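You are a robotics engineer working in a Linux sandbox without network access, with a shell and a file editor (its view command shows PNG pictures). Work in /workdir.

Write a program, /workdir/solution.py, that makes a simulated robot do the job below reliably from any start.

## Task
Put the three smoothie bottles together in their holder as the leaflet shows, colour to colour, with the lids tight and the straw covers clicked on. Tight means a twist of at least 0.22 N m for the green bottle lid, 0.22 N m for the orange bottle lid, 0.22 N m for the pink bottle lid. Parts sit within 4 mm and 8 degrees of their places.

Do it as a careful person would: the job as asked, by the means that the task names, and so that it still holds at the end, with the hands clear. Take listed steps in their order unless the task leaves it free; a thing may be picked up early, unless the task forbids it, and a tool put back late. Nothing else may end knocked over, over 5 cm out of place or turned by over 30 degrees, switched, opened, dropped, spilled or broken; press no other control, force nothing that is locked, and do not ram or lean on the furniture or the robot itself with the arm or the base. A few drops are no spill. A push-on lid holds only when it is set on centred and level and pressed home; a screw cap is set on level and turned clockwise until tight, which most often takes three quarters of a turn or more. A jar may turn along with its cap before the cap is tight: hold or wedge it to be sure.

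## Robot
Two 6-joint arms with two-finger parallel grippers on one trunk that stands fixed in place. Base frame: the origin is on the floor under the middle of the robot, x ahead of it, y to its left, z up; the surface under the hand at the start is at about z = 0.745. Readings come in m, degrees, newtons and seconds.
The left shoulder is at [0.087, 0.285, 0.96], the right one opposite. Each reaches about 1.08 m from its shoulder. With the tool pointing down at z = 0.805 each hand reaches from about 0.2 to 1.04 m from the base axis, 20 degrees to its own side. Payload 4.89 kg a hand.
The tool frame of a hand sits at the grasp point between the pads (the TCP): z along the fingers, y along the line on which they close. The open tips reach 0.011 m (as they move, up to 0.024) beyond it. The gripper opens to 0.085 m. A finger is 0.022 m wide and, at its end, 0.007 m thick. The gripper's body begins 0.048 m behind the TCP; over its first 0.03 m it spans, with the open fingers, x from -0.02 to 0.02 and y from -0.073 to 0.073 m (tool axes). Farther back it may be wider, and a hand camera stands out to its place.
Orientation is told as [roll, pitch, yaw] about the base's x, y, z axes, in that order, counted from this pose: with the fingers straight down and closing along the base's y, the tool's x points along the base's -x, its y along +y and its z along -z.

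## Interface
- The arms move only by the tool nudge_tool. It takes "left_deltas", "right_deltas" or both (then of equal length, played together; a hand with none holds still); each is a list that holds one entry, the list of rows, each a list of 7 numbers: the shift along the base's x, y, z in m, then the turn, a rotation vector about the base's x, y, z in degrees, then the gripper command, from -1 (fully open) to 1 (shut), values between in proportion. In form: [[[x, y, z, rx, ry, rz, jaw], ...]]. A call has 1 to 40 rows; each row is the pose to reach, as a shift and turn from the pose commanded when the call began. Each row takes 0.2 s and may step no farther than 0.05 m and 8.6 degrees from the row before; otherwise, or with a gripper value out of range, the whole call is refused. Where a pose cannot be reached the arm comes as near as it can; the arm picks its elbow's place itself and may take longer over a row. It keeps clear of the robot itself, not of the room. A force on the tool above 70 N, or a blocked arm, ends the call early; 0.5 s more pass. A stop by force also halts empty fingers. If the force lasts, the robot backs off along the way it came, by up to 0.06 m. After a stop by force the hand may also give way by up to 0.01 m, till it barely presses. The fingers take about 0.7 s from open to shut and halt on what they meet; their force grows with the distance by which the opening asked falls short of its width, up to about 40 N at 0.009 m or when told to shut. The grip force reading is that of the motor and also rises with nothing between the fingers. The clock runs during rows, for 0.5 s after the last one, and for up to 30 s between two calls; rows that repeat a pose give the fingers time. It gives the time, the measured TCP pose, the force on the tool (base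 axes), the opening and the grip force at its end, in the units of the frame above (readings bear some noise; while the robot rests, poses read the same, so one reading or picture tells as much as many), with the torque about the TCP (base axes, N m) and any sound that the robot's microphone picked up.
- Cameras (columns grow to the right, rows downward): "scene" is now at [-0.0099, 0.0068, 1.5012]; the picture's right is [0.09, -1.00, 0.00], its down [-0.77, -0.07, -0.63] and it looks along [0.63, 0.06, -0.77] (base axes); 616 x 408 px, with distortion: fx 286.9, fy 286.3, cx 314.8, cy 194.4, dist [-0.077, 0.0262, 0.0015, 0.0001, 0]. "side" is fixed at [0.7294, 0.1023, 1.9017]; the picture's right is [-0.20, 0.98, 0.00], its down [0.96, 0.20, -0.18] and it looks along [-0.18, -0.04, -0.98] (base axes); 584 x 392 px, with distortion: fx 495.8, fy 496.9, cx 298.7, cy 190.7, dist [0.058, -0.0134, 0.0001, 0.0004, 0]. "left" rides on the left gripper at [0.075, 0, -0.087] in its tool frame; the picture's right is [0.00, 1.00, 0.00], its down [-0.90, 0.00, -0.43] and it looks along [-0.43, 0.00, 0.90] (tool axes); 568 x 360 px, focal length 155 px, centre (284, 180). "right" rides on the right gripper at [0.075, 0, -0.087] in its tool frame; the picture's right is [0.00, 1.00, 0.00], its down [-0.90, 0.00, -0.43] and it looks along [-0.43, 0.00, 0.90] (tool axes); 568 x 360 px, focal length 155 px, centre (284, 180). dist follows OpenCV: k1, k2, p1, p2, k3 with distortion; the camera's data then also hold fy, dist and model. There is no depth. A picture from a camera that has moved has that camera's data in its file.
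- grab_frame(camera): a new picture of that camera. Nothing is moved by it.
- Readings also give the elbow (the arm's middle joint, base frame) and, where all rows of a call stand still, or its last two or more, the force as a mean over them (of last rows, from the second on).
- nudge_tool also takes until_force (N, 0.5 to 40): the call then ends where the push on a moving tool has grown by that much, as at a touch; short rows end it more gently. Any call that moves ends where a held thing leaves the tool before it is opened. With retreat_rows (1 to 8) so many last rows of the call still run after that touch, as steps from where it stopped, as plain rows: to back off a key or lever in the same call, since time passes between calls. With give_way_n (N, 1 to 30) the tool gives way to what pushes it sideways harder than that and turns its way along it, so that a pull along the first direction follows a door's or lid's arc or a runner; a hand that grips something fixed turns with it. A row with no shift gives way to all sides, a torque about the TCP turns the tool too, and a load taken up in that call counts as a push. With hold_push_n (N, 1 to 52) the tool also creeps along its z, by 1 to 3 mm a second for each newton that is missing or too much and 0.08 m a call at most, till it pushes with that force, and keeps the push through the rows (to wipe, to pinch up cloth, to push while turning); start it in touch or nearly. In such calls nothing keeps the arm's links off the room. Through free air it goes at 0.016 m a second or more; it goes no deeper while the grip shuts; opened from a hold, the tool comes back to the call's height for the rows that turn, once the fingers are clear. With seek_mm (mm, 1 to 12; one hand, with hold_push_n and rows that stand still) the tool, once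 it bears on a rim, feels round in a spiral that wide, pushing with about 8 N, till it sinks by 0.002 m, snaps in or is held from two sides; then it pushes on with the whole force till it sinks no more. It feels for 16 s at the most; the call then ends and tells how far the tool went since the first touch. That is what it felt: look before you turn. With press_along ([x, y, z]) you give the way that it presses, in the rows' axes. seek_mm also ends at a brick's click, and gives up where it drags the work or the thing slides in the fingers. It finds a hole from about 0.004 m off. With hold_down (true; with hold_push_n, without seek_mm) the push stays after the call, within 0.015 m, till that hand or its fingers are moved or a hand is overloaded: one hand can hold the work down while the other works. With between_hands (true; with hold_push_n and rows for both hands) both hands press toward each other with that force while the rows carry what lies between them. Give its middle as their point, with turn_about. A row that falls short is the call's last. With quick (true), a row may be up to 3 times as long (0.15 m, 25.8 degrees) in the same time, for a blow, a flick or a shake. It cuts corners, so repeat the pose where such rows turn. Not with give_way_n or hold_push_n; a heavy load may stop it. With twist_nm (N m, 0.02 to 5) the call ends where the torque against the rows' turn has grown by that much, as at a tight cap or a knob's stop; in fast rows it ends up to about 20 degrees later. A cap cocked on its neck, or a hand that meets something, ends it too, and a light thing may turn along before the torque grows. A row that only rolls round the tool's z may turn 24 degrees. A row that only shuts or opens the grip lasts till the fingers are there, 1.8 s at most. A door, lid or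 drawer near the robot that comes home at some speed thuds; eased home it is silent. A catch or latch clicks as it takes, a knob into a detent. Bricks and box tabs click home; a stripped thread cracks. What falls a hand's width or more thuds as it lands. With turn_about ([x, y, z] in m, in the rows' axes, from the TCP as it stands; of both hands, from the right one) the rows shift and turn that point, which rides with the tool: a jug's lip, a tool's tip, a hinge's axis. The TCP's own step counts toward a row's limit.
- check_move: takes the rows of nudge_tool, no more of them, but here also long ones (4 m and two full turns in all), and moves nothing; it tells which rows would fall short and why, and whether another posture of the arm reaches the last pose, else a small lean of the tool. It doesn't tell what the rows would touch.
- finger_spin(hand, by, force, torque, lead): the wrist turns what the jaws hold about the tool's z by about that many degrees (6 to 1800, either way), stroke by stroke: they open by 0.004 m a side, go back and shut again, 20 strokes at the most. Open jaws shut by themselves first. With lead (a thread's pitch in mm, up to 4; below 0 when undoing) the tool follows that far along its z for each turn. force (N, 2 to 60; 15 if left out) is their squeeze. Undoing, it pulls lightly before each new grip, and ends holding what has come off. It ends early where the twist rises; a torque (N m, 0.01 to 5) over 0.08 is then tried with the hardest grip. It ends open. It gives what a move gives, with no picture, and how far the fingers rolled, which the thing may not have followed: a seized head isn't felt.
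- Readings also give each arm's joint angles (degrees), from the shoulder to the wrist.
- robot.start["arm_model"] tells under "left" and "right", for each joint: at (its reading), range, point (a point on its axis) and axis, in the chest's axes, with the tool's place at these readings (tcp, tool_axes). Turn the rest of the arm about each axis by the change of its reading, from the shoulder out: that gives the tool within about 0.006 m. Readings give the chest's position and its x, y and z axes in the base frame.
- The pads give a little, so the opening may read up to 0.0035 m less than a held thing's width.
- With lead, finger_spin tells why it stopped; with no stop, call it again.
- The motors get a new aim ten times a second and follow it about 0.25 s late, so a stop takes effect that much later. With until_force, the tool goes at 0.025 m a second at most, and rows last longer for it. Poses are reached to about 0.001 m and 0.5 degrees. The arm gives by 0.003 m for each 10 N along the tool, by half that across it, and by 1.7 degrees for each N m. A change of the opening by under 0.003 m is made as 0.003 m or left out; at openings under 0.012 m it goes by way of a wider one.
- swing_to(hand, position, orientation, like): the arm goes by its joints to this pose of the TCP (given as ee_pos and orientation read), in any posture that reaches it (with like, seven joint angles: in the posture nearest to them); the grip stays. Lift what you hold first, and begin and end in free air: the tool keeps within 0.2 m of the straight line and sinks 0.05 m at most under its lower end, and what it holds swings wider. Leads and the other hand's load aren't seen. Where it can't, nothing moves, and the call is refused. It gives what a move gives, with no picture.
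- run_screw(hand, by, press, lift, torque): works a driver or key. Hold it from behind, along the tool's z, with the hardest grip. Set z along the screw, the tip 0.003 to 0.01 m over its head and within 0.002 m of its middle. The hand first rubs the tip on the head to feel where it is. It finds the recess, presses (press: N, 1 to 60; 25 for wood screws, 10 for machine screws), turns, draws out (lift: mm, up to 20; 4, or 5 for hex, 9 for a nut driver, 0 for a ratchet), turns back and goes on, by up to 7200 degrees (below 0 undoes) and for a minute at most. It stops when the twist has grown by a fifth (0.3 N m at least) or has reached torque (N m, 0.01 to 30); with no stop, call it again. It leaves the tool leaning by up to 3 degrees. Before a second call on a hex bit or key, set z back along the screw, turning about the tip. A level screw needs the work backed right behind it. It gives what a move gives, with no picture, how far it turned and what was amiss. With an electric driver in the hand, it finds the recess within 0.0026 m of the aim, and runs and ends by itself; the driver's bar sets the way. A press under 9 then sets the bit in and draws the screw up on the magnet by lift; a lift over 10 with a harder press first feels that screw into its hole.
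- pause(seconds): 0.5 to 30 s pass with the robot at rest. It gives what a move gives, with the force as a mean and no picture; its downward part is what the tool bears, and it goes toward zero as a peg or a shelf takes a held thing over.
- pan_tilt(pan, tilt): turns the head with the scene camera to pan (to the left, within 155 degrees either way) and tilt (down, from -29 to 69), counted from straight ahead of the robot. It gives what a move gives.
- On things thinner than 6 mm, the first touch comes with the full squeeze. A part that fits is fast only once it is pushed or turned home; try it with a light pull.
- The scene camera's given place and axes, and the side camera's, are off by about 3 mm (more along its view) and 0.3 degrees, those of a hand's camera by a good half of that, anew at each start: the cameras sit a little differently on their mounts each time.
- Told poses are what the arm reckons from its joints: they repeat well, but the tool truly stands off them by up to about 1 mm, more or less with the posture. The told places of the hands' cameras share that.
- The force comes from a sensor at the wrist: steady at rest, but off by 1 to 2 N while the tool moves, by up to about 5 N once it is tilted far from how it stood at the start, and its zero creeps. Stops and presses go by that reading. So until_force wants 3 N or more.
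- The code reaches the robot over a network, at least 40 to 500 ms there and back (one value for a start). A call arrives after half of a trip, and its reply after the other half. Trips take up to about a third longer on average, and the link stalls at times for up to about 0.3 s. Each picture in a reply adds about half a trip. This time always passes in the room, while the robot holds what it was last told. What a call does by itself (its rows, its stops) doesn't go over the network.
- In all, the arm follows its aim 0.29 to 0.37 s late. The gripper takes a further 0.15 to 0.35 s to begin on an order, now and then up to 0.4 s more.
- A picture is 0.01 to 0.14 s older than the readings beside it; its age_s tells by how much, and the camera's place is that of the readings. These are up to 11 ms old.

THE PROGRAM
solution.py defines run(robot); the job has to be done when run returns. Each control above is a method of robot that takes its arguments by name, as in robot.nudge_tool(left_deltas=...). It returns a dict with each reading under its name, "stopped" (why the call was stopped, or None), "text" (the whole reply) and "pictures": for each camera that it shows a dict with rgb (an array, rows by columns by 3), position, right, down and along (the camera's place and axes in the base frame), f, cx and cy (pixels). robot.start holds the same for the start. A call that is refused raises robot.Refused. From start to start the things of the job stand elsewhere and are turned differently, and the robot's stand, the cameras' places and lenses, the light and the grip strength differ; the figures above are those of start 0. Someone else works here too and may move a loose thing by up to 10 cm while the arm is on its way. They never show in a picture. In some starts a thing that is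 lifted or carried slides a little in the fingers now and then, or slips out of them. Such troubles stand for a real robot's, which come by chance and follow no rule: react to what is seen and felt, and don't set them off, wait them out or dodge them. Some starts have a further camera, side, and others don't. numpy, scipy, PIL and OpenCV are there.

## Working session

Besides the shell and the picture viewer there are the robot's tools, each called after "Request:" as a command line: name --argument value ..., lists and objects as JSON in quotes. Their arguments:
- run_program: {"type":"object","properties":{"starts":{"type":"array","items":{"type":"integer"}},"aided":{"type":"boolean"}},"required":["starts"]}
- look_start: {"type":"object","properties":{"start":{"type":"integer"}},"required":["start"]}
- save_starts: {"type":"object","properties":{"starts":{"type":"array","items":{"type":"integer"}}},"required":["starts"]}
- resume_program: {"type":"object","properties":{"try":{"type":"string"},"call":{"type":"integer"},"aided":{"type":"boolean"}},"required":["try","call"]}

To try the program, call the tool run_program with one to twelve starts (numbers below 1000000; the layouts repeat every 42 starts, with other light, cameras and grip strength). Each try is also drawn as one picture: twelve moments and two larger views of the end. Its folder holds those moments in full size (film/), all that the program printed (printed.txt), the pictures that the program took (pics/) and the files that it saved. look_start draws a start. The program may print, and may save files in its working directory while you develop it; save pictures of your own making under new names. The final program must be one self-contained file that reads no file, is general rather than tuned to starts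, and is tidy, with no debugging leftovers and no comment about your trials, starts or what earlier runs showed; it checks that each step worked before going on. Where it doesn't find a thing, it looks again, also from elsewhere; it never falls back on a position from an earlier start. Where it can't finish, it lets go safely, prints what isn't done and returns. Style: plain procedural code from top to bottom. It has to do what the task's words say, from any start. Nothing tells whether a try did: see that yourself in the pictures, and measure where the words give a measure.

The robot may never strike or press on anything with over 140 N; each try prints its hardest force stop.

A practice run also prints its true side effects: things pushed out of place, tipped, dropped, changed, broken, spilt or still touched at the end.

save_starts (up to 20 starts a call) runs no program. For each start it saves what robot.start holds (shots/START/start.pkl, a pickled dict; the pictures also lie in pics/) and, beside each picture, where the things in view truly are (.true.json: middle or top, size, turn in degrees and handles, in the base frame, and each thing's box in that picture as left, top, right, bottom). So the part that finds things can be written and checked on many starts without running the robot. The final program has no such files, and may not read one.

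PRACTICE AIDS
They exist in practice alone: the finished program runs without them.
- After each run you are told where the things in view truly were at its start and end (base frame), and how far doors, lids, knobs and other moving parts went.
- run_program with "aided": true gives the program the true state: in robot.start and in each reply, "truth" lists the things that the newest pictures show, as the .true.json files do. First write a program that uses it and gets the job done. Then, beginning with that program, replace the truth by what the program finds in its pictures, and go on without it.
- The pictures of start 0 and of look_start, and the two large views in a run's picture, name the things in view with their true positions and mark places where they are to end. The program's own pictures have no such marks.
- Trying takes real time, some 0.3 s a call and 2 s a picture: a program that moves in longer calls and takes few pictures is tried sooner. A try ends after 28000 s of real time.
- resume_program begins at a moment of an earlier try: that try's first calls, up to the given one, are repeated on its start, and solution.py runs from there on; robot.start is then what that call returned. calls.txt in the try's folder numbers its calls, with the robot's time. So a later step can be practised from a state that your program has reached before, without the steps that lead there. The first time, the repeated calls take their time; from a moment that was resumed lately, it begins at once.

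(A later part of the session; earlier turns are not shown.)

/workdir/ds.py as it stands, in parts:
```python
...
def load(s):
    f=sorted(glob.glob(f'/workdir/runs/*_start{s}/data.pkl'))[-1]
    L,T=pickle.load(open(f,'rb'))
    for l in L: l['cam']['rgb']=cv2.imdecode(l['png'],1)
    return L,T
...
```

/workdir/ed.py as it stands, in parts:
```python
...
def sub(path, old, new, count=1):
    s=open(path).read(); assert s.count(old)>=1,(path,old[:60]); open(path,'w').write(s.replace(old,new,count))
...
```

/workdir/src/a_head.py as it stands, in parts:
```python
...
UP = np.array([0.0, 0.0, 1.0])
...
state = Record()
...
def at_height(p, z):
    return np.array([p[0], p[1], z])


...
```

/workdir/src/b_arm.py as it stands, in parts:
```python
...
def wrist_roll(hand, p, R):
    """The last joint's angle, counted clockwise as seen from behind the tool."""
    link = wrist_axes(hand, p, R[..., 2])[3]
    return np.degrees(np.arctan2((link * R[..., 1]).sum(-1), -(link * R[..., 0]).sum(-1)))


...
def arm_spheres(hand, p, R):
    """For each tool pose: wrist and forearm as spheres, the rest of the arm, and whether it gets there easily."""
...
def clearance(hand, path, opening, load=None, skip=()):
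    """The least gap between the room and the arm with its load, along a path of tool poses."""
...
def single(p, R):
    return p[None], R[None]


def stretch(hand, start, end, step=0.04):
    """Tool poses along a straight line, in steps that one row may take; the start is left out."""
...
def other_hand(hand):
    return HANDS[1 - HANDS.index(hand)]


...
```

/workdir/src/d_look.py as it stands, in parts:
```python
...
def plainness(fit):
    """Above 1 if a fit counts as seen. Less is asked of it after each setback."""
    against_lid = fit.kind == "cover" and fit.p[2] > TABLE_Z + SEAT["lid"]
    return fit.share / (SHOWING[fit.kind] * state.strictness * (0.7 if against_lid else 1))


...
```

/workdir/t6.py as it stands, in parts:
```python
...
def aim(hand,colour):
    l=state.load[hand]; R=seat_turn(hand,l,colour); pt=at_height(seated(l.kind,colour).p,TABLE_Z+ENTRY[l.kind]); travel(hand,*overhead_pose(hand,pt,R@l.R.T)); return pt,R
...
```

```bash
cd /workdir && sed -n 1,330p src/e_work.py
```

```text
# ---------------------------------------------------------------- planning grasps

# Where a part is gripped: the point on its axis, and how far the finger tips go beyond that point.
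GRIP = {"bottle": (0.012, 0.010), "strainer": (0.011, 0.006), "lid": (-0.005, 0.006),
        "straw": (0.064, 0.006), "cover": (0.002, 0.005)}
LYING = {"bottle": 90, "strainer": 79, "lid": 90, "straw": 90, "cover": 90}  # the lean of a part on its side
ROOM = 0.0025  # the least gap between the hand and anything else


def grasp_at(t, point, beyond, z, y, width):
    """A tool pose with the finger tips so far beyond a point, and the part in the tool's axes."""
    R = frame(z, y)
    p = point + (beyond - tip_reach(width)) * z
    load = moved(t, R.T @ (t.p - p), R.T @ t.R)
    load.width = width
    return Record(p=p, R=R, load=load, narrowest=width, worth=0)


def side_grasps(t, pitches, shifts=(0,), neck=False):
    """Grasps across a part's axis, with the fingers pitched from that axis and shifted along it."""
    axis = t.R[:, 2]
    if t.kind == "bottle" and not neck:
        closings = [y for y in t.R.T[:2] if abs(y[2]) < 0.4]
    elif abs(axis[2]) > 0.99:
        closings = [unit(np.cross(axis, level(a))) for a in range(0, 180, 15)]
    else:
        swings = (0, -30, 30, -60, 60, 90) if abs(axis[2]) > 0.8 else (0, -15, 15, -30, 30)
        closings = [turn(axis, a) @ unit(np.cross(UP, axis)) for a in swings]
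    along, beyond, width = (0.054, 0.008, 0.044) if neck else (*GRIP[t.kind], WIDTH[t.kind])
    for y, pitch, shift in product(closings, np.radians(pitches), shifts):
        upper = np.cross(y, axis) * (1 if np.cross(y, axis)[2] >= 0 else -1)
        z = -axis * np.cos(pitch) - upper * np.sin(pitch)
        for side in (1, -1) if z[2] < -0.45 else ():
            yield grasp_at(t, t.p + (along + shift) * axis, beyond, z, side * y, width)


def end_grasps(t):
    """Grasps of a short part that lies: on its two ends or askew, and off its middle if need be."""
    if t.kind == "straw" or abs(t.R[2, 2]) > 0.4:
        return
    for skew, lean, offset, beyond, side in product(
            (0, 20, -20, 40, -40, 60, -60), (0, 20, -20, 40, -40), (0, 0.005, -0.005), (0.004, -0.002), (1, -1)):
        y = turn(UP, skew) @ t.R[:, 2]
        width = np.abs(level(skew)[:2]) @ (HEIGHT[t.kind], WIDTH[t.kind])
        point = t.p + offset * np.cross(UP, y)
        grasp = grasp_at(t, point, beyond, -turn(y, lean) @ frame(y, UP)[:, 1], side * y, width)
        grasp.narrowest = min(HEIGHT[t.kind], WIDTH[t.kind])
        grasp.worth = 0.5 * beyond - 0.3 * abs(offset) - 1e-4 * abs(skew)
        yield grasp


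def righting(t):
    """The lean to which a part is turned next on its way to standing, and the grasps for that."""
    lean = tilt(t)
    if lean < 45:
        return 0, side_grasps(t, range(-60, 61, 15))
    if lean < 115:
        return 0, side_grasps(t, lean - np.array([30, 38, 45, 52, 60]))
    return 30 if lean < 155 else LYING[t.kind], side_grasps(t, lean - np.array([40, 50, 58]))


def way_out(R):
    """The steepest way on which open fingers leave what is between them."""
    return unit(UP - R[2, 1] * R[:, 1])


def with_room(hand, t, grasps):
    """Those of the grasps that the hand has room for, each with its opening and its worth."""
    for grasp in grasps:
        p, R, width = grasp.p, grasp.R, grasp.load.width
        shut = clearance(hand, single(p, R), width, skip=[t])
        for spare in (0.016, 0.008) if shut >= ROOM else ():
            way_in = stretch(hand, (p + 0.07 * way_out(R), R), (p, R), 0.01)
            gap = min(shut, clearance(hand, way_in, width + spare, skip=[t]))
            if gap >= ROOM and clearance(hand, way_in, width + spare) > 0.002:
                slant = angle_between(R[:, 2], -UP) + angle_between(grasp.load.R[:, 2], -UP)
                roll = abs(wrist_roll(hand, p, R) - wrist_roll(hand, *state.aim[hand]))
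                grasp.opening = width + spare
                grasp.hover = p + (0.05 if t.kind == "bottle" else 0.035) * way_out(R)
                grasp.worth += min(gap, 0.008) + 0.3 * spare - 0.01 * abs(R[2, 1]) - 5e-5 * slant - 1e-5 * roll
                yield grasp
                break


def best_grasps(hand, t, grasps):
    """The few best grasps that the hand can get to."""
    ranked = sorted(with_room(hand, t, grasps), key=lambda grasp: -grasp.worth)
    return (grasp for grasp in ranked[:8] if route(hand, state.aim[hand], (grasp.hover, grasp.R), grasp.opening))


def holding_pose(load, p, R):
    """The tool's pose that brings what it holds to this pose."""
    tool = R @ load.R.T
    return p - tool @ load.p, tool


def leaning(load, tool, lean):
    """The nearest turn of a held part at which its axis leans so much."""
    R = tool @ load.R
    now = angle_between(R[:, 2], UP)
    side = R[:, 2] if now < 165 else -tool[:, 2]
    return turn(unit(np.cross(UP, side)), lean - now) @ R


def free_spots(hand, t):
    """Level places for a part within a hand's reach, with room round them, the handiest first."""
    board = state.board
    points = corners(np.arange(-0.08, 0.15, 0.02), np.arange(-0.52, 0.53, 0.02), (0,))
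    edge = np.abs((np.abs(points[:, :2]) - board.boxes[0, 3:5]).max(1))
    points = points[edge > WIDTH[t.kind] / 2 + 0.015] + board.p + 0.03 * UP
    down = rolled_frame(hand, points, np.tile(-UP, (len(points), 1)), np.zeros(len(points)))
    points = points[arm_spheres(hand, points + 0.15 * UP, down)[2]]
    others = [other for other in state.things if other is not board and other is not t]
    room = np.min([distance_to(other, points) for other in others], 0) - WIDTH[t.kind] / 2
    room = np.minimum(room, distance_to(state.holder, points) - 0.05)
    worth = np.minimum(room, 0.07) - 0.15 * np.linalg.norm((points - t.p)[:, :2], axis=1)
    spots = []
    for i in np.argsort(-worth):
        if room[i] > 0.025 and len(spots) < 8 and all(np.linalg.norm(points[i] - spot) > 0.05 for spot in spots):
            spots.append(points[i])
    return spots


def leads_on(hand, t, placed):
    """Whether the hand would have room to go on with a part, if it were placed so."""
    things = state.things
    state.things = [other for other in things if other is not t] + [placed]
    grasps = side_grasps(placed, (0,)) if tilt(placed) < 45 else righting(placed)[1]
    possible = any(grasp.worth > 0.002 for grasp in best_grasps(hand, placed, grasps))
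    state.things = things
    return possible


def resting_pose(hand, t, load, start, lean):
    """A tool pose that sets a load down with this lean, where the work on it can go on."""
    R = leaning(load, start[1], lean)
    wide = load.width + 0.016
    for spot in free_spots(hand, t):
        if abs(lean - tilt(t)) < 20 < lean and np.linalg.norm((spot - t.p)[:2]) < 0.06:
            continue
        places = [rested(moved(load, spot, turn(UP, yaw) @ R)) for yaw in range(0, 360, 20)]
        poses = [(*holding_pose(load, placed.p, placed.R), placed) for placed in places]
        poses.sort(key=lambda pose: angle_between(pose[1][:, 2], start[1][:, 2]) + 0.3 * abs(wrist_roll(hand, *pose[:2])))
        for p, tool, placed in poses:
            way_down = stretch(hand, (p + 0.10 * way_out(tool), tool), (p + 0.012 * UP, tool), 0.02)
            if (clearance(hand, single(p, tool), load.width, skip=[t]) > 0.004
                    and clearance(hand, way_down, wide, skip=[t]) > 0.015
                    and clearance(hand, single(p + 0.02 * UP, tool), wide, load, [t]) > 0.015
                    and leads_on(hand, t, placed)
                    and route(hand, start, (p + 0.025 * UP, tool), load.width, load, [t])):
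                return p, tool
    return None


def plan_shift(hand, t):
    """A grasp and a resting pose that stand a part up, or else bring it to where that can be done."""
    options = [righting(t)]
    if tilt(t) > 45:
        lean = LYING[t.kind] if tilt(t) < 115 else tilt(t)
        shifts = {"bottle": (0, -0.03, -0.055), "cover": (0, 0.01, -0.01)}.get(t.kind, (0,))
        pitches = tilt(t) + np.array([-20, 0, 20, 40, -40])
        last_resort = side_grasps(t, pitches, neck=True) if t.kind == "bottle" else end_grasps(t)
        options += [(lean, side_grasps(t, pitches, shifts)), (lean, last_resort)]
    for lean, grasps in options:
        for grasp in best_grasps(hand, t, grasps):
            rest = resting_pose(hand, t, grasp.load, (grasp.p + 0.02 * UP, grasp.R), lean)
            if rest:
                return grasp, rest
    return None


def seat_turn(hand, load, colour):
    """The best turn at which the hand can bring its load to its seat."""
    seat = seated(load.kind, colour)
    stack = [t for t in state.things if np.linalg.norm((t.p - seat.p)[:2]) < 0.02 and t is not state.holder]
    found = []
    for yaw in (90, -90, 0, 180) if load.kind == "bottle" else range(0, 360, 15):
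        R = turn(UP, yaw) @ seat.R
        p, tool = holding_pose(load, seat.p, R)
        gap = clearance(hand, single(p, tool), load.width + 0.014, skip=stack)
        high = p + (HEIGHT[load.kind] + 0.03) * UP
        if gap > ROOM and clearance(hand, single(high - tool[:, 0] * CAMERA[0], tool), 0.03, skip=stack) > ROOM:
            roll = wrist_roll(hand, p, tool)
            awkward = abs(roll + 135) if load.kind == "lid" else 0.1 * abs(roll - wrist_roll(hand, *state.aim[hand]))
            found.append((min(gap, 0.015) - 0.0001 * awkward, R))
    return max(found, key=lambda item: item[0])[1] if found else None


def plan_fit(hand, t, colour):
    """A grasp from above with which a standing part can be fitted."""
    grasps = best_grasps(hand, t, side_grasps(t, (0,))) if tilt(t) < 8 else ()
    return next((grasp for grasp in grasps if seat_turn(hand, grasp.load, colour) is not None), None)


def hemmed_in(t):
    """Whether the parts that are fitted before it will leave no room to take this one."""
    things = state.things
    earlier = KINDS[:KINDS.index(t.kind)]
    stacks = [seated(kind, colour) for kind in (*earlier, t.kind) for colour in COLOURS]
    for stack in stacks:
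        stack.boxes = stack.boxes + (0, 0, 0, 0.006, 0.006, 0.006, 0)
    state.things = [other for other in things if other.kind not in earlier] + stacks
    free = any(plan_shift(hand, t) for hand in HANDS)
    state.things = things
    return not free


# ---------------------------------------------------------------- taking and setting down

def feel_down(hand, depth, slow=(), up=UP):
    """Go down until something is touched, slowly over the given stretches. Tells whether it was."""
    p, R = state.aim[hand]
    steps = [0.0]
    while steps[-1] < depth:
        near = any(low - 0.004 <= steps[-1] <= high for low, high in slow)
        steps.append(min(depth, steps[-1] + (0.002 if near else 0.005)))
    return follow(hand, (p - np.outer(steps[1:], up), np.array([R] * (len(steps) - 1))), until_force=4)


def held_thing(hand):
    p, R = tool_pose(hand)
    load = state.load[hand]
    return moved(load, p + R @ load.p, R @ load.R)


def seen_in_hand(hand, view):
    """The held part as the view shows it, in the tool's axes."""
    t = held_thing(hand)
    p, R = view.tool
    fit = refine(t, [view], (0.003, 0, 0), (0, 4, 0), axes=frame(t.p - view.p, R[:, 1]))
    return moved(fit, R.T @ (fit.p - p), R.T @ fit.R)


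def gripping(hand, width):
    return abs(reading(hand, "opening") - width + 0.001) < 0.0035


def check_grip(hand):
    load = state.load[hand]
    if not gripping(hand, load.width):
        raise Setback(f"the {load.kind} has slipped")


def check_load(hand, view):
    """Make sure that the held part sits in the fingers as it did when it was gripped."""
    check_grip(hand)
    if state.load[hand].kind == "straw":
        return
    then, now = state.first_seen, seen_in_hand(hand, view)
    slide = np.linalg.norm(now.p - then.p + MARK[now.kind] * (now.R[:, 2] - then.R[:, 2]))
    swing = angle_between(now.R[:, 2], then.R[:, 2])
    note("in hand", now.kind, round(slide * 1000, 1), round(swing, 1), round(now.share, 2))
    if max(slide / 0.0025, swing / 10) * state.strictness ** 2 > 1:
        raise Setback(f"the {now.kind} has slid in the fingers")


def grip(hand, t, grasp):
    """Close the fingers on a part, after a last look whether it is still there."""
    way_down = stretch(hand, (grasp.hover + 0.1 * UP, grasp.R), (grasp.hover, grasp.R), 0.01)
    roomy = clearance(hand, way_down, FULL_OPEN) > 0.008 and way_to(hand, grasp.hover, grasp.R)
    state.jaw[hand] = FULL_OPEN if roomy else grasp.opening
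    travel(hand, grasp.hover, grasp.R)
    fit = refine(t, [take_view(hand)], (0.003, 0.003, 0), 0, 8)
    note("before grasp", t.kind, (fit.p - t.p).round(4) * 1000, round(fit.share, 2), "lean", round(angle_between(grasp.R[:, 2], -UP)), grasp.opening)
    if plainness(fit) < 0.5 or np.linalg.norm(fit.p - t.p) * state.strictness > 0.007:
        raise Setback(f"the {t.kind} has moved")
    set_jaws(hand, grasp.opening)
    touched = feel_down(hand, np.linalg.norm(grasp.hover - grasp.p), up=way_out(grasp.R))
    if touched and tool_pose(hand)[0][2] > grasp.p[2] + 0.002:
        raise Setback(f"the fingers met something on their way to the {t.kind}")
    set_jaws(hand, 0)
    note("gripped", t.kind, reading(hand, "opening"), reading(hand, "grasp_force"), reading(hand, "ft_force"))
    width = np.clip(reading(hand, "opening") + 0.001, grasp.narrowest, grasp.load.width)
    if not gripping(hand, width):
        set_jaws(hand, grasp.opening)
        raise Setback(f"the fingers did not get the {t.kind}")
    p, R = tool_pose(hand)
    offset = R.T @ (t.p - p)
    offset[1] = grasp.load.p[1]
    slant = turn((0, 1, 0), turn_vector(R.T @ grasp.R)[1])
    state.load[hand] = moved(grasp.load, offset, slant @ grasp.load.R)
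    state.load[hand].width, state.taken_from = width, (p, R)
    forget(t)


def lift_for(t):
    """How far a part is lifted to be clear of where it rests."""
    return 0.07 if t.kind == "straw" else 0.025


def take(hand, t, grasp):
    """Grip a part and lift it clear."""
    grip(hand, t, grasp)
    state.first_seen = seen_in_hand(hand, take_view(hand))
    rise(hand, lift_for(t))
    check_grip(hand)


def let_go(hand):
    """Open the fingers and draw them up, clear of the part. Gives the part as it was left."""
    t = held_thing(hand)
    state.load[hand] = None
    state.things.append(t)
    set_jaws(hand, t.width + 0.014)
    p, R = state.aim[hand]
    rise(hand, max(highest_z(t) + 0.04 - p[2], 0.03), way_out(R))
    set_jaws(hand, FULL_OPEN)
    return t


def set_down(hand, p, R):
    """Bring the held part to a resting pose, feel for the table and leave it there."""
    lift = lift_for(state.load[hand])
    travel(hand, p + lift * UP, R)
    feel_down(hand, lift + 0.012, ((0.015, 1),))
    if not holding(hand):
        raise Setback(f"the {state.load[hand].kind} has slipped")
    note("set down", round((tool_pose(hand)[0][2] - p[2]) * 1000, 1))
    t = let_go(hand)
    t.p = rested(t).p


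def holding(hand):
    return state.load[hand] and reading(hand, "opening") > 0.003


def put_away(hand):
    """Set down whatever the hand still holds, at worst right where it is, and bring the hand into free air."""
    if holding(hand):
        t = held_thing(hand)
```

```bash
cd /workdir && sed -n 331,660p src/e_work.py; cat src/dev_log.py; cat build.py
```

```text
        leans = () if t.kind == "straw" else (0, LYING[t.kind])
        rests = (resting_pose(hand, t, state.load[hand], state.aim[hand], lean) for lean in leans)
        try:
            set_down(hand, *next(filter(None, rests), state.taken_from))
        except Setback:
            if holding(hand):
                feel_down(hand, 0.3)
                let_go(hand)
    if state.load[hand]:
        note("LOST", state.load[hand].kind, held_thing(hand).p.round(3))
        state.load[hand], state.lost = None, True
    if clearance(hand, single(*state.aim[hand]), state.jaw[hand]) < 0.015:
        rise(hand, 0.06)
    state.jaw[hand] = FULL_OPEN


# ---------------------------------------------------------------- fitting

# How high over the table the rim is that a part goes into or over.
ENTRY = {"bottle": 0.062, "strainer": 0.141, "lid": 0.149, "straw": 0.166, "cover": 0.189}
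# How far over its seat a part may be when a light push takes it no farther.
SLACK = {"bottle": 0.012, "strainer": 0.009, "lid": 0.011, "straw": 0.012, "cover": 0.008}
# Where a part is tried, in mm along the tool's x and y, one after the other.
PECKS = [(0, 0), (1.5, 0), (-1.5, 0), (0, 1.4), (0, -1.4), (3, 0), (-3, 0), (1.5, 1.5), (-1.5, -1.5),
         (1.5, -1.5), (-1.5, 1.5), (4.5, 0), (-4.5, 0), (0, 2.8), (0, -2.8)]
THREAD = 550  # how far a lid turns from set on to tight
PITCH = 0.004
TIGHT = 0.35  # N m
GIVE = 0.0005  # how far the arm is strained for each newton of push


def aim(hand, colour):
    """Look at the seat from straight above. Gives its middle and the turn for the held part."""
    load = state.load[hand]
    for _ in range(3):
        R = seat_turn(hand, load, colour)
        if R is None:
            raise Setback(f"the {hand} hand has no room at the {colour} pocket")
        face = seated(top_face(colour), colour)
        travel(hand, *overhead_pose(hand, at_height(face.p, TABLE_Z + ENTRY[load.kind]), R @ load.R.T))
        view = take_view(hand)
        check_load(hand, view)
        if follow_holder([view], False):
            fit = refine(seated(face.kind, colour), [view], (0.002, 0.002, 0), (0, 0, face.kind == "pocket"))
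            note("aim", load.kind, fit.p.round(4), round(fit.share, 2), ((fit.p - face.p) * 1000).round(1), round(heading(fit.R[:, 0]) - heading(face.R[:, 0]), 1))
            if plainness(fit) > 1 and np.linalg.norm(fit.p - face.p) < 0.006:
                return fit.p, fit.R @ face.R.T @ R
        spots = state.holder.p + corners((0.07,), (-0.06, 0.06), (0,))
        follow_holder([view] + [view for spot in spots for view in look_from_above(hand, spot, 0)], True)
    raise Setback(f"the seat for the {load.kind} is not to be seen")


def bring_over(hand, p, R):
    """Bring the held part's lower end to a point, and make good what the arm is off by."""
    load = state.load[hand]
    half = HEIGHT[load.kind] / 2
    go_straight(hand, *holding_pose(load, p + half * UP, R))
    for _ in range(2):
        t = held_thing(hand)
        miss = (p - t.p + half * t.R[:, 2]) * (1, 1, 0)
        if np.linalg.norm(miss) < 0.0005:
            return
        go_straight(hand, state.aim[hand][0] + 0.7 * miss)


def lower_in(hand, middle, R):
    """Lower the held part into its seat, trying round about if it meets a rim."""
    load = state.load[hand]
    start = at_height(middle, TABLE_Z + ENTRY[load.kind] + 0.006)
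    seat_z = TABLE_Z + SEAT[load.kind]
    travel(hand, *holding_pose(load, start + (HEIGHT[load.kind] / 2 + 0.018) * UP, R))
    if load.kind != "cover":
        check_load(hand, take_view(hand))
    for x, y in PECKS:
        bring_over(hand, start + R @ load.R.T @ (x, y, 0) * (0.001, 0.001, 0), R)
        check_grip(hand)
        depth = held_thing(hand).p[2] - seat_z
        touched = feel_down(hand, depth + 0.004, ((0, 0.011), (depth - SLACK[load.kind], 1)))
        check_grip(hand)
        over = held_thing(hand).p[2] - seat_z
        note("lowered", load.kind, (x, y), touched, round(over * 1000, 1), reading(hand, "ft_force"))
        if over < SLACK[load.kind]:
            return
        rise(hand, depth - over)
    raise Setback(f"the {load.kind} does not go in")


def press(hand, force, angles, **options):
    """Press down while the tool rolls clockwise through these angles. Gives how far it rolled."""
    axis = state.aim[hand][1][:, 2]
    before = wrist_roll(hand, *tool_pose(hand))
    send(hand, [(0, 0, 0, *(axis * a)) for a in angles], hold_push_n=force, **options)
    state.aim[hand] = tool_pose(hand)
    note("press", force, round(wrist_roll(hand, *tool_pose(hand)) - before), round(held_thing(hand).p[2], 4), reading(hand, "ft_force"), reading(hand, "ft_torque"))
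    return wrist_roll(hand, *state.aim[hand]) - before


def ease_off(hand):
    push = reading(hand, "ft_force")[2]
    if push > 4:
        rise(hand, GIVE * push)


def grip_anew(hand, middle, turned, roll):
    """Let go of a lid that has been turned so far, roll the wrist to a new angle and grip it again."""
    load = state.load[hand]
    ease_off(hand)
    set_jaws(hand, load.width + 0.010)
    rise(hand, 0.002)
    height = TABLE_Z + SEAT["lid"] + max(THREAD - turned, 0) / 360 * PITCH
    p = at_height(middle, height + GRIP["lid"][0] - GRIP["lid"][1] + tip_reach(load.width))
    now = wrist_roll(hand, *state.aim[hand])
    go_straight(hand, p, rolled_frame(hand, p, -UP, now))
    angles = np.linspace(0, np.clip(roll - now, -240, 240), 13)[1:]
    p, R = state.aim[hand]
    send(hand, [(0, 0, 0, *(R[:, 2] * a)) for a in angles])
    state.aim[hand] = p, turn(R[:, 2], angles[-1]) @ R
    set_jaws(hand, 0)
    load.p, load.R = np.array([0, 0, p[2] - height]), TOOL_DOWN
    check_grip(hand)


def tighten(hand, zero):
    """Turn the lid on in small steps. Tells whether it comes to bear the twist at a standstill."""
    for _ in range(10):
        press(hand, 12, (0, 0, 2, 2, 2))
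        if reading(hand, "ft_torque")[2] - zero > TIGHT:
            return True
    return False


def screw_on(hand, middle, turned):
    """Turn a lid down stroke by stroke and tighten it. The push keeps the holder from turning along."""
    zero = reading(hand, "ft_torque")[2]
    for _ in range(8):
        if wrist_roll(hand, *state.aim[hand]) > 90:
            grip_anew(hand, middle, turned, -140)
        roll = wrist_roll(hand, *state.aim[hand])
        angles = [0]
        while angles[-1] < min(230, 130 - roll):
            angles.append(angles[-1] + (4 if abs(turned + angles[-1] - THREAD) < 30 else 12))
        turned += press(hand, 12, angles, twist_nm=0.15)
        check_grip(hand)
        if "torque" in str(state.reply["stopped"]):
            if turned < THREAD / 2:
                press(hand, 3, np.linspace(0, max(-165 - wrist_roll(hand, *state.aim[hand]), -240), 21))
                raise Setback("the lid is cocked")
            if tighten(hand, zero):
                return
    raise Setback("the lid finds no thread")


def click_on(hand):
    """Press the cover home. Tells whether it was heard to click."""
    for force in (20, 32):
        press(hand, force, [0] * 10)
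        if state.clicked:
            break
    return state.clicked


def mark_fitted(t, colour):
    seat = seated(t.kind, colour)
    t.p, t.R, t.home = seat.p, seat.R, colour


def shows_on_seat(face, views, shift, swing):
    """Whether the views show the face of a seated part where it should be."""
    straw = face.kind == "straw end"
    fit = refine(face, views, shift * np.array([1, 1, not straw]), 0 if straw else swing)
    note("at seat", face.kind, len(views), ((fit.p - face.p) * 1000).round(1), round(tilt(fit), 1), round(fit.share, 2))
    return plainness(fit) > 1 and np.linalg.norm(fit.p - face.p) < (0.008 if straw else 0.0045) and tilt(fit) < 8


def look_at_seat(hand, kind, colour):
    """Look from all round whether a part is on its seat."""
    views = views_round(hand, seated(FACE[kind], colour))
    if not views:
        raise Setback(f"the {colour} pocket can't be seen from two sides")
    follow_holder(views, True)
    return shows_on_seat(seated(FACE[kind], colour), views, 0.003, 4)


def finish(hand, colour, middle, turned=0):
    """Fasten the held part on its seat and let go. Unless it was felt or heard to go home, look if it has."""
    load = state.load[hand]
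    try:
        if load.kind == "lid":
            screw_on(hand, middle, turned)
        if load.kind == "lid" or load.kind == "cover" and click_on(hand):
            load.home = colour
    finally:
        ease_off(hand)
        t = let_go(hand)
    face = seated(FACE[t.kind], colour)
    face.p[:2] = middle[:2]
    if not (t.home or t.kind != "cover" and shows_on_seat(face, [take_view(hand)], (0.003, 0.003, 0), 0)
            or look_at_seat(hand, t.kind, colour)):
        raise Setback(f"the {t.kind} does not sit in its place")
    mark_fitted(t, colour)


def on_seat(t, colour):
    miss = t.p - seated(t.kind, colour).p
    return np.linalg.norm(miss[:2]) < 0.005 and -0.004 < miss[2] < SLACK[t.kind] and tilt(t) < 8


def next_step(t, colour):
    """Fit a part if it can be taken from above, or else bring it nearer to that."""
    for hand in HANDS if 2 * t.p[1] + state.holder.p[1] > 0 else HANDS[::-1]:
        park(other_hand(hand))
        if not study(hand, t):
            continue
        if colour and on_seat(t, colour) and t.kind not in ("lid", "cover"):
            return mark_fitted(t, colour)
        state.clicked = False
        grasp = plan_fit(hand, t, colour) if colour else None
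        if grasp and on_seat(t, colour):
            grip(hand, t, grasp)
            return finish(hand, colour, t.p, max(THREAD - (t.p[2] - TABLE_Z - SEAT["lid"]) / PITCH * 360, 0))
        if grasp:
            take(hand, t, grasp)
            middle, R = aim(hand, colour)
            lower_in(hand, middle, R)
            return finish(hand, colour, middle)
        plan = plan_shift(hand, t)
        if plan:
            take(hand, t, plan[0])
            return set_down(hand, *plan[1])
    raise Setback(f"there is no room to take the {t.kind}")


# ---------------------------------------------------------------- the job

def survey():
    find_holder()
    views = overview(0, 0)
    find_furniture(views)
    find_parts(views, missing())


def search_again(kind, colour):
    """Look over the table anew, from other places, and at the seat of the part whose turn it is."""
    count = state.searches = state.searches + 1
    views = overview((0, 70, -70)[count % 3], (0.04, -0.04)[count % 2])
    follow_holder(views, True)
    keep_track(views, loose())
    find_parts(views, missing(), state.doubted if count % 3 else ())
    state.lost = False
    t = seated(kind, colour)
    if (kind, t.colour) in missing():
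        hand = HANDS[int(t.p[1] < 0)]
        park(other_hand(hand))
        if not look_at_seat(hand, kind, colour):
            raise Setback(f"a {kind} is not to be found")
        state.things.append(t)
        t.home = None if kind in ("lid", "cover") else colour


def advance(kind, colour):
    """Do the next thing that brings a part of this kind to the pocket of this colour."""
    seat = seated(kind, colour)
    if state.lost or not loose(kind, colour):
        search_again(kind, colour)
    else:
        next_step(min(loose(kind, colour), key=lambda t: np.linalg.norm(t.p - seat.p)), colour)


def attempt(step, *arguments):
    """Try a step from a clean start. Tells whether it went through."""
    try:
        for hand in HANDS:
            put_away(hand)
        step(*arguments)
        return True
    except Setback as setback:
        note("SETBACK", step.__name__, *[a for a in arguments if isinstance(a, str)], setback, "|", state.reply["stopped"])
        return False


def assemble(last, trouble):
    """Fit all parts up to those of one kind, in order, turning to the pocket that has given least trouble."""
    while True:
        steps = [(kind, colour) for kind, colour in product(KINDS[:KINDS.index(last) + 1], COLOURS)
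                 if not fitted(kind, colour) and all(trouble[other, colour] < 10 for other in KINDS)]
        if not steps:
            break
        step = min(steps, key=lambda step: (KINDS.index(step[0]), trouble[step] // 3))
        state.strictness = max(1 - 0.08 * trouble[step], 0.6)
        trouble[step] += 0.4 if attempt(advance, *step) else 1
    state.strictness = 1.0


def make_room(kind):
    """Take the parts for later steps away from where they would be hemmed in."""
    for t in loose():
        if (t.kind in KINDS[KINDS.index(kind) + 1:] and t.kind != "straw" and any(t is other for other in state.things)
                and distance_to(state.holder, t.p) < 0.15 and hemmed_in(t)):
            note("hemmed in", t.kind, t.colour)
            attempt(next_step, t, None)


def run(robot):
    wake(robot)
    if not any(attempt(survey) for _ in range(2)):
        print("Nothing is done: the holder was not found.")
        return
    for hand in HANDS[::-1]:
        any(attempt(calibrate, hand) for _ in range(3))
    trouble = dict.fromkeys(product(KINDS, COLOURS), 0)
    for kind in KINDS:
        make_room(kind)
        assemble(kind, trouble)
    for hand in HANDS:
        attempt(park, hand)
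    for kind in KINDS:
        for colour in COLOURS:
            if not fitted(kind, colour):
                print(f"Not done: the {kind} at the {colour} pocket.")
import pickle, time, traceback
_LOG=[]; _out=[]; _calls=[0]
def note(*a):
    _out.append('%4d %6.1f '%(_calls[0],state.reply['t'])+' '.join(map(str,a)))
class _Robot:
    def __init__(s,r): s.r=r; s.start=r.start; s.Refused=r.Refused
    def __getattr__(s,n):
        def call(**k):
            _calls[0]+=1
            r=getattr(s.r,n)(**k)
            extra=[l for l in r['text'].split('\n') if not l.startswith(('left_','right_','t:','chest','head','left joints','right joints')) and 'changed by as much' not in l] if n!='grab_frame' else []
            if extra: note('  text',extra)
            if n=='grab_frame':
                h=k['camera']; c=r['pictures'][h]
                if h in HANDS: _LOG.append(dict(call=_calls[0],tag=[f.name for f in traceback.extract_stack()[-6:-1]],hand=h,pose=tool_pose(h),opening=reading(h,'opening'),truth=r.get('truth'),load=state.load[h],shift=state.camera_shift[h].copy(),cam={k:v for k,v in c.items() if k!='rgb'},png=cv2.imencode('.png',c['rgb'])[1]))
            return r
        return call
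_STATES={}; _attempt=attempt
def attempt(step,*a):
    _STATES[_calls[0]]=pickle.dumps({k:v for k,v in vars(state).items() if k not in('robot','reply')})
    note('>',step.__name__,*[x for x in a if isinstance(x,str)])
    return _attempt(step,*a)
_run=run
def run(robot):
    try: _run(_Robot(robot))
    except Exception: _out.append(traceback.format_exc())
    finally:
        open('log.txt','w').write('\n'.join(_out)+'\n')
        pickle.dump((_LOG,state.things),open('views.pkl','wb'))
        pickle.dump(_STATES,open('states.pkl','wb'))
        print('fitted',sum(bool(t.home) for t in state.things),'setbacks',sum('SETBACK' in l for l in _out),'CRASH' if 'Traceback' in _out[-1] else '','cpu %d'%time.process_time())
import sys
# usage: build.py file1 file2 ... (in src/, without .py) -> solution.py
parts=[open(f'src/{n}.py').read().strip('\n') for n in sys.argv[1:]]
open('solution.py','w').write('\n\n\n'.join(parts)+'\n')
compile(open('solution.py').read(),'solution.py','exec')
```

```bash
cd /workdir && cat ed.py; cat t6.py
```

```text
B,C,D,W,A='src/b_arm.py','src/c_sight.py','src/d_look.py','src/e_work.py','src/a_head.py'
def sub(path, old, new, count=1):
    s=open(path).read(); assert s.count(old)>=1,(path,old[:60]); open(path,'w').write(s.replace(old,new,count))
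def between(path,a,b,new):
    s=open(path).read(); i=s.index(a); j=s.index(b,i+1); open(path,'w').write(s[:i]+new+s[j:])
# offline planner test on all layouts, random headings: t6.py seed starts...
import os; os.environ['OMP_NUM_THREADS']='1'; os.environ['OPENBLAS_NUM_THREADS']='1'
import sys,time,collections; from tab import truth
for n in ('a_head','b_arm','c_sight','d_look','e_work'): exec(compile(open(f'/workdir/src/{n}.py').read(),n,'exec'))
def note(*a):
    if a[0] in('SETBACK','hemmed in'): out.append(' '.join(map(str,a[:-2] if a[0]=='SETBACK' else a)))
def kind_of(n): return 'cover' if 'cover' in n else 'lid' if 'lid' in n else 'bottle' if 'smoothie' in n else 'strainer' if 'insert' in n else 'straw' if 'steel' in n else None
def follow(hand,path,**k): state.aim[hand]=path[0][-1],path[1][-1]; return False
def tool_pose(hand): return state.aim[hand]
def take_view(hand): return 1
def rise(hand,h,w=UP): state.aim[hand]=state.aim[hand][0]+h*w,state.aim[hand][1]
def set_jaws(hand,o): state.jaw[hand]=o
def reading(hand,n): return state.load[hand].width if state.load[hand] else 0
def study(hand,t): return bool(views_round(hand,t))
def take(hand,t,g):
    roomy=clearance(hand,stretch(hand,(g.hover+.1*UP,g.R),(g.hover,g.R),.01),FULL_OPEN)>.008 and way_to(hand,g.hover,g.R)
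    state.jaw[hand]=FULL_OPEN if roomy else g.opening; travel(hand,g.hover,g.R); forget(t); state.load[hand]=g.load; state.jaw[hand]=0; state.aim[hand]=g.p+(.07 if t.kind=='straw' else .02)*UP,g.R
def set_down(hand,p,R):
    travel(hand,p+.025*UP,R); state.aim[hand]=p,R; w=state.load[hand].width; t=let_go(hand); b=believed(t); t.p,t.R=b.p,b.R; steps[t.uid]+='S' if tilt(t)<8 else 'R' if w==WIDTH[t.kind] else 'E'
def aim(hand,colour):
    l=state.load[hand]; R=seat_turn(hand,l,colour); pt=at_height(seated(l.kind,colour).p,TABLE_Z+ENTRY[l.kind]); travel(hand,*overhead_pose(hand,pt,R@l.R.T)); return pt,R
def lower_in(hand,pt,R):
    l=state.load[hand]; travel(hand,*holding_pose(l,pt+(HEIGHT[l.kind]/2+.023)*UP,R)); state.aim[hand]=holding_pose(l,at_height(pt,TABLE_Z+SEAT[l.kind]),R)
def finish(hand,colour,m,turned=0): t=let_go(hand); mark_fitted(t,colour); steps[t.uid]+='F'
def search_again(*a): raise Setback('search')
seed=int(sys.argv[1]); C=collections.Counter()
for s in map(int,sys.argv[2:]):
    rng=np.random.default_rng(s+100*seed); T=truth(s); H=at_height(np.mean([t['centre'] for t in T if 'steel' in t['name']],0)-[.145,0,0],0)
    state.aim={h:(np.array([.42,SIDE[h]*.52,1.1]),TOOL_DOWN) for h in HANDS}; state.load={h:None for h in HANDS}; state.jaw={h:FULL_OPEN for h in HANDS}
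    state.holder=thing('holder',H+[0,0,.782]); state.board=thing('board',H+[.045,0,.751]); state.lost=False; state.caution=.025; state.strictness=1; state.reply={'stopped':None}
    base=[thing("robot",(0,0,0)),state.holder,state.board,thing('stand',H+[.145,0,.7795]),thing("wall", H+(0,-0.88, 1)),thing("wall", H+(0.70,0,1), turn(UP, 90))]
    parts=[]; steps=collections.defaultdict(str)
    for t in T:
        k=kind_of(t['name'])
        if not k: continue
        c=t['name'].split()[0]; c=c if c in COLOURS else None
        best=None
        for i in range(60):
            o=thing(k,t['centre'],turn(UP,t['yaw'] if t['tilt']==0 else rng.uniform(0,360))@turn((0,1,0),t['tilt']),c)
            P=surface_points(o)@o.R.T+o.p; pen=min(distance_to(b,P).min() for b in base+parts) if k!='straw' else 0
            if best is None or pen>best[0]: best=pen,o
            if pen>-.001: break
        best[1].uid=f"{k} {c} {(best[1].p-H).round(3)[:2]} tilt {t['tilt']}"; parts.append(best[1])
    lf=[t for t in T if 'leaflet' in t['name']]
    for i in range(200):
        L=thing('leaflet',lf[0]['centre'],turn(UP,lf[0]['yaw']+90)) if lf else thing('leaflet',H+[rng.uniform(.33,.37),rng.uniform(-.1,.1),.8775],turn(UP,rng.uniform(-6,6)))
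        if min(distance_to(L,surface_points(o)@o.R.T+o.p).min() for o in parts)>.012: break
    state.things=base+[L]+parts; t0=time.time(); out=[]; uids=[p.uid for p in parts]
    trouble=dict.fromkeys(product(KINDS,COLOURS),0)
    for kind in KINDS: make_room(kind); assemble(kind,trouble)
    for u in uids: C[u.split()[0]+' '+steps[u]]+=1
    odd=[u+' '+steps[u] for u in uids if steps[u] not in('F','SF','RSF','ESF')]
    if odd or out or len(uids)<15: print(s,len(uids),'H',H[:2].round(2),odd,dict(collections.Counter(out)),'%.0fs'%(time.time()-t0),flush=True)
print(sorted(C.items()))
```

```bash
cd /workdir && cp -r src src_017 && python - <<'E'
exec(open('/workdir/ed.py').read())
sub(W,"if plainness(fit) > 1 and np.linalg.norm(fit.p - face.p) < 0.006:","if plainness(fit) > 0.7 and np.linalg.norm(fit.p - face.p) < 0.006:")
E
grep -h "text" runs/017_start*/log.txt | sed 's/^.*text//' | sed 's/[-0-9.]\+/N/g' | sort | uniq -c | sort -rn | head -30; grep -h SETBACK runs/017_start*/log.txt | cut -c13- | sed 's/[-0-9.]\+/N/g' | sort | uniq -c | sort -rn | head -40
```

```text
     41  ['stopped in row N (right hand): the torque grew by the amount asked; the commanded pose is now the measured one']
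     33  ['heard: snap']
      6  ['stopped in row N (left hand): the held thing left the tool; the commanded pose is now the measured one']
      1  ['stopped in row N (right hand): the held thing left the tool; the commanded pose is now the measured one']
      1  ['stopped in row N (left hand): the torque grew by the amount asked; the commanded pose is now the measured one']
      1  ['heard: thud', 'stopped in row N (left hand): the held thing left the tool; the commanded pose is now the measured one']
      2 SETBACK advance cover pink the cover has slid in the fingers | None
      2 SETBACK advance bottle pink the left arm was stopped on its way | stopped in row N (left hand): the held thing left the tool; the commanded pose is now the measured one
      1 SETBACK advance straw orange the seat for the straw is not to be seen | None
      1 SETBACK advance straw green the straw does not sit in its place | None
      1 SETBACK advance strainer pink the strainer is not where it was | None
      1 SETBACK advance lid green the lid has slid in the fingers | None
      1 SETBACK advance lid green the left arm was stopped on its way | stopped in row N (left hand): the held thing left the tool; the commanded pose is now the measured one
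      1 SETBACK advance cover orange the right arm was stopped on its way | stopped in row N (right hand): the held thing left the tool; the commanded pose is now the measured one
      1 SETBACK advance cover orange the left arm was stopped on its way | stopped in row N (left hand): the held thing left the tool; the commanded pose is now the measured one
      1 SETBACK advance cover green the cover is not where it was | None
      1 SETBACK advance cover green the cover has moved | None
      1 SETBACK advance bottle orange the bottle is not where it was | None
      1 SETBACK advance bottle orange the bottle has slid in the fingers | None
      1 SETBACK advance bottle green the left arm was stopped on its way | stopped in row N (left hand): the held thing left the tool; the commanded pose is now the measured one
      1 SETBACK advance bottle green the bottle has slid in the fingers | None
```

```bash
cd /workdir && time python t6.py 5 23
```

```text
23 15 H [0.51 0.07] ['cover orange [ 0.077 -0.072] tilt 90 E', 'cover pink [ 0.159 -0.164] tilt 90 '] {'SETBACK advance cover orange the left arm has no free way': 10, 'SETBACK advance cover pink the left arm has no free way': 10} 14s
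[('bottle F', 2), ('bottle SF', 1), ('cover ', 1), ('cover E', 1), ('cover SF', 1), ('lid F', 2), ('lid SF', 1), ('strainer F', 3), ('straw F', 3)]
real	0m14.549s
user	0m14.452s
sys	0m0.088s
```

```bash
cd /workdir && cat t6d.py | head -20; python - <<'E'
import sys
sys.argv=['t6.py','5']
src=open('t6.py').read()
src=src.replace("seed=int(sys.argv[1]); C","""_travel=travel
def travel(hand,p,R):
    try: _travel(hand,p,R)
    except Setback:
        import traceback
        if not globals().get('shown'):
            globals()['shown']=1
            print([f.name for f in traceback.extract_stack()[-6:-1]],hand,'from',state.aim[hand][0].round(3),state.aim[hand][1][:,2].round(2),wrist_roll(hand,*state.aim[hand]),'to',p.round(3),R[:,2].round(2),wrist_roll(hand,p,R),'load',state.load[hand], state.jaw)
            print('ends',clearance(hand,single(*state.aim[hand]),state.jaw[hand]),clearance(hand,single(p,R),state.jaw[hand]), state.aim[other_hand(hand)][0])
            for z in np.arange(0,.35,.025):
                a=(state.aim[hand][0]+z*UP,state.aim[hand][1]); print(round(z,3),arm_spheres(hand,*single(*a))[2],round(clearance(hand,single(*a),state.jaw[hand]),4), round(clearance(hand,stretch(hand,a,(at_height(p,max(p[2],a[0][2])),R),.015),state.jaw[hand]),4))
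        raise
seed=int(sys.argv[1]); C""").replace("map(int,sys.argv[2:])","[23]")
exec(src)
E
```

```text
import sys
src=open('t6.py').read()
exec(src)
print('leaflet',L.p-H,heading(L.R[:,0]), 'real' if lf else 'random')
for t in loose():
    if t.kind!=os.environ.get('K',t.kind): continue
    print(t.uid,'axis',t.R[:,2].round(2),'near',[(o.kind,round(1000*distance_to(o,surface_points(t)@t.R.T+t.p).min())) for o in state.things if o is not t and distance_to(o,t.p)<.07])
    for hand in HANDS:
        park(other_hand(hand))
        for name,g in (('right',righting(t)[1]),('neck',side_grasps(t,tilt(t)+np.array([-20,0,20,40,-40]),neck=True)),('carry',end_grasps(t))):
            g=list(g); r=list(with_room(hand,t,g)); b=list(best_grasps(hand,t,g))
            print('  ',hand,name,len(g),len(r),len(b),'best shut %.1f'%(1000*max([clearance(hand,single(x.p,x.R),x.load.width,skip=[t]) for x in g]+[-1])),len(views_round(hand,t)))
if os.environ.get('N'):
    t=loose('bottle')[0]; park('right')
    for g in side_grasps(t,tilt(t)+np.array([-20,0,20,40,-40]),neck=True):
        s=clearance('left',single(g.p,g.R),.044,skip=[t])
        if s>0:
            w=stretch('left',(g.p+.07*UP,g.R),(g.p,g.R),.01)
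            print(g.R[:,2].round(2),[round(1000*x,1) for x in (s,clearance('left',w,.052,skip=[t]),clearance('left',w,.052),clearance('left',w,.060,skip=[t]),clearance('left',w,.060))])
['assemble', 'attempt', 'advance', 'next_step', 'park'] left from [ 0.602 -0.191  0.824] [-0.33  0.08 -0.94] 158.31424256645477 to [0.42 0.52 1.1 ] [-0. -0. -1.] 90.0 load None {'left': 0.085, 'right': 0.085}
ends 0.03615131196762943 0.05 [ 0.42 -0.52  1.1 ]
0.0 [ True] 0.0362 -0.0079
0.025 [ True] 0.05 0.0038
0.05 [ True] 0.05 0.0102
0.075 [False] -1.0 0.0257
0.1 [False] -1.0 0.0415
0.125 [False] -1.0 -1.0
0.15 [False] -1.0 -1.0
0.175 [False] -1.0 -1.0
0.2 [False] -1.0 -1.0
0.225 [False] -1.0 -1.0
0.25 [False] -1.0 -1.0
0.275 [False] -1.0 -1.0
0.3 [False] -1.0 -1.0
0.325 [False] -1.0 -1.0
23 15 H [0.51 0.07] ['cover orange [ 0.077 -0.072] tilt 90 E', 'cover pink [ 0.159 -0.164] tilt 90 '] {'SETBACK advance cover orange the left arm has no free way': 10, 'SETBACK advance cover pink the left arm has no free way': 10} 14s
[('bottle F', 2), ('bottle SF', 1), ('cover ', 1), ('cover E', 1), ('cover SF', 1), ('lid F', 2), ('lid SF', 1), ('strainer F', 3), ('straw F', 3)]
```

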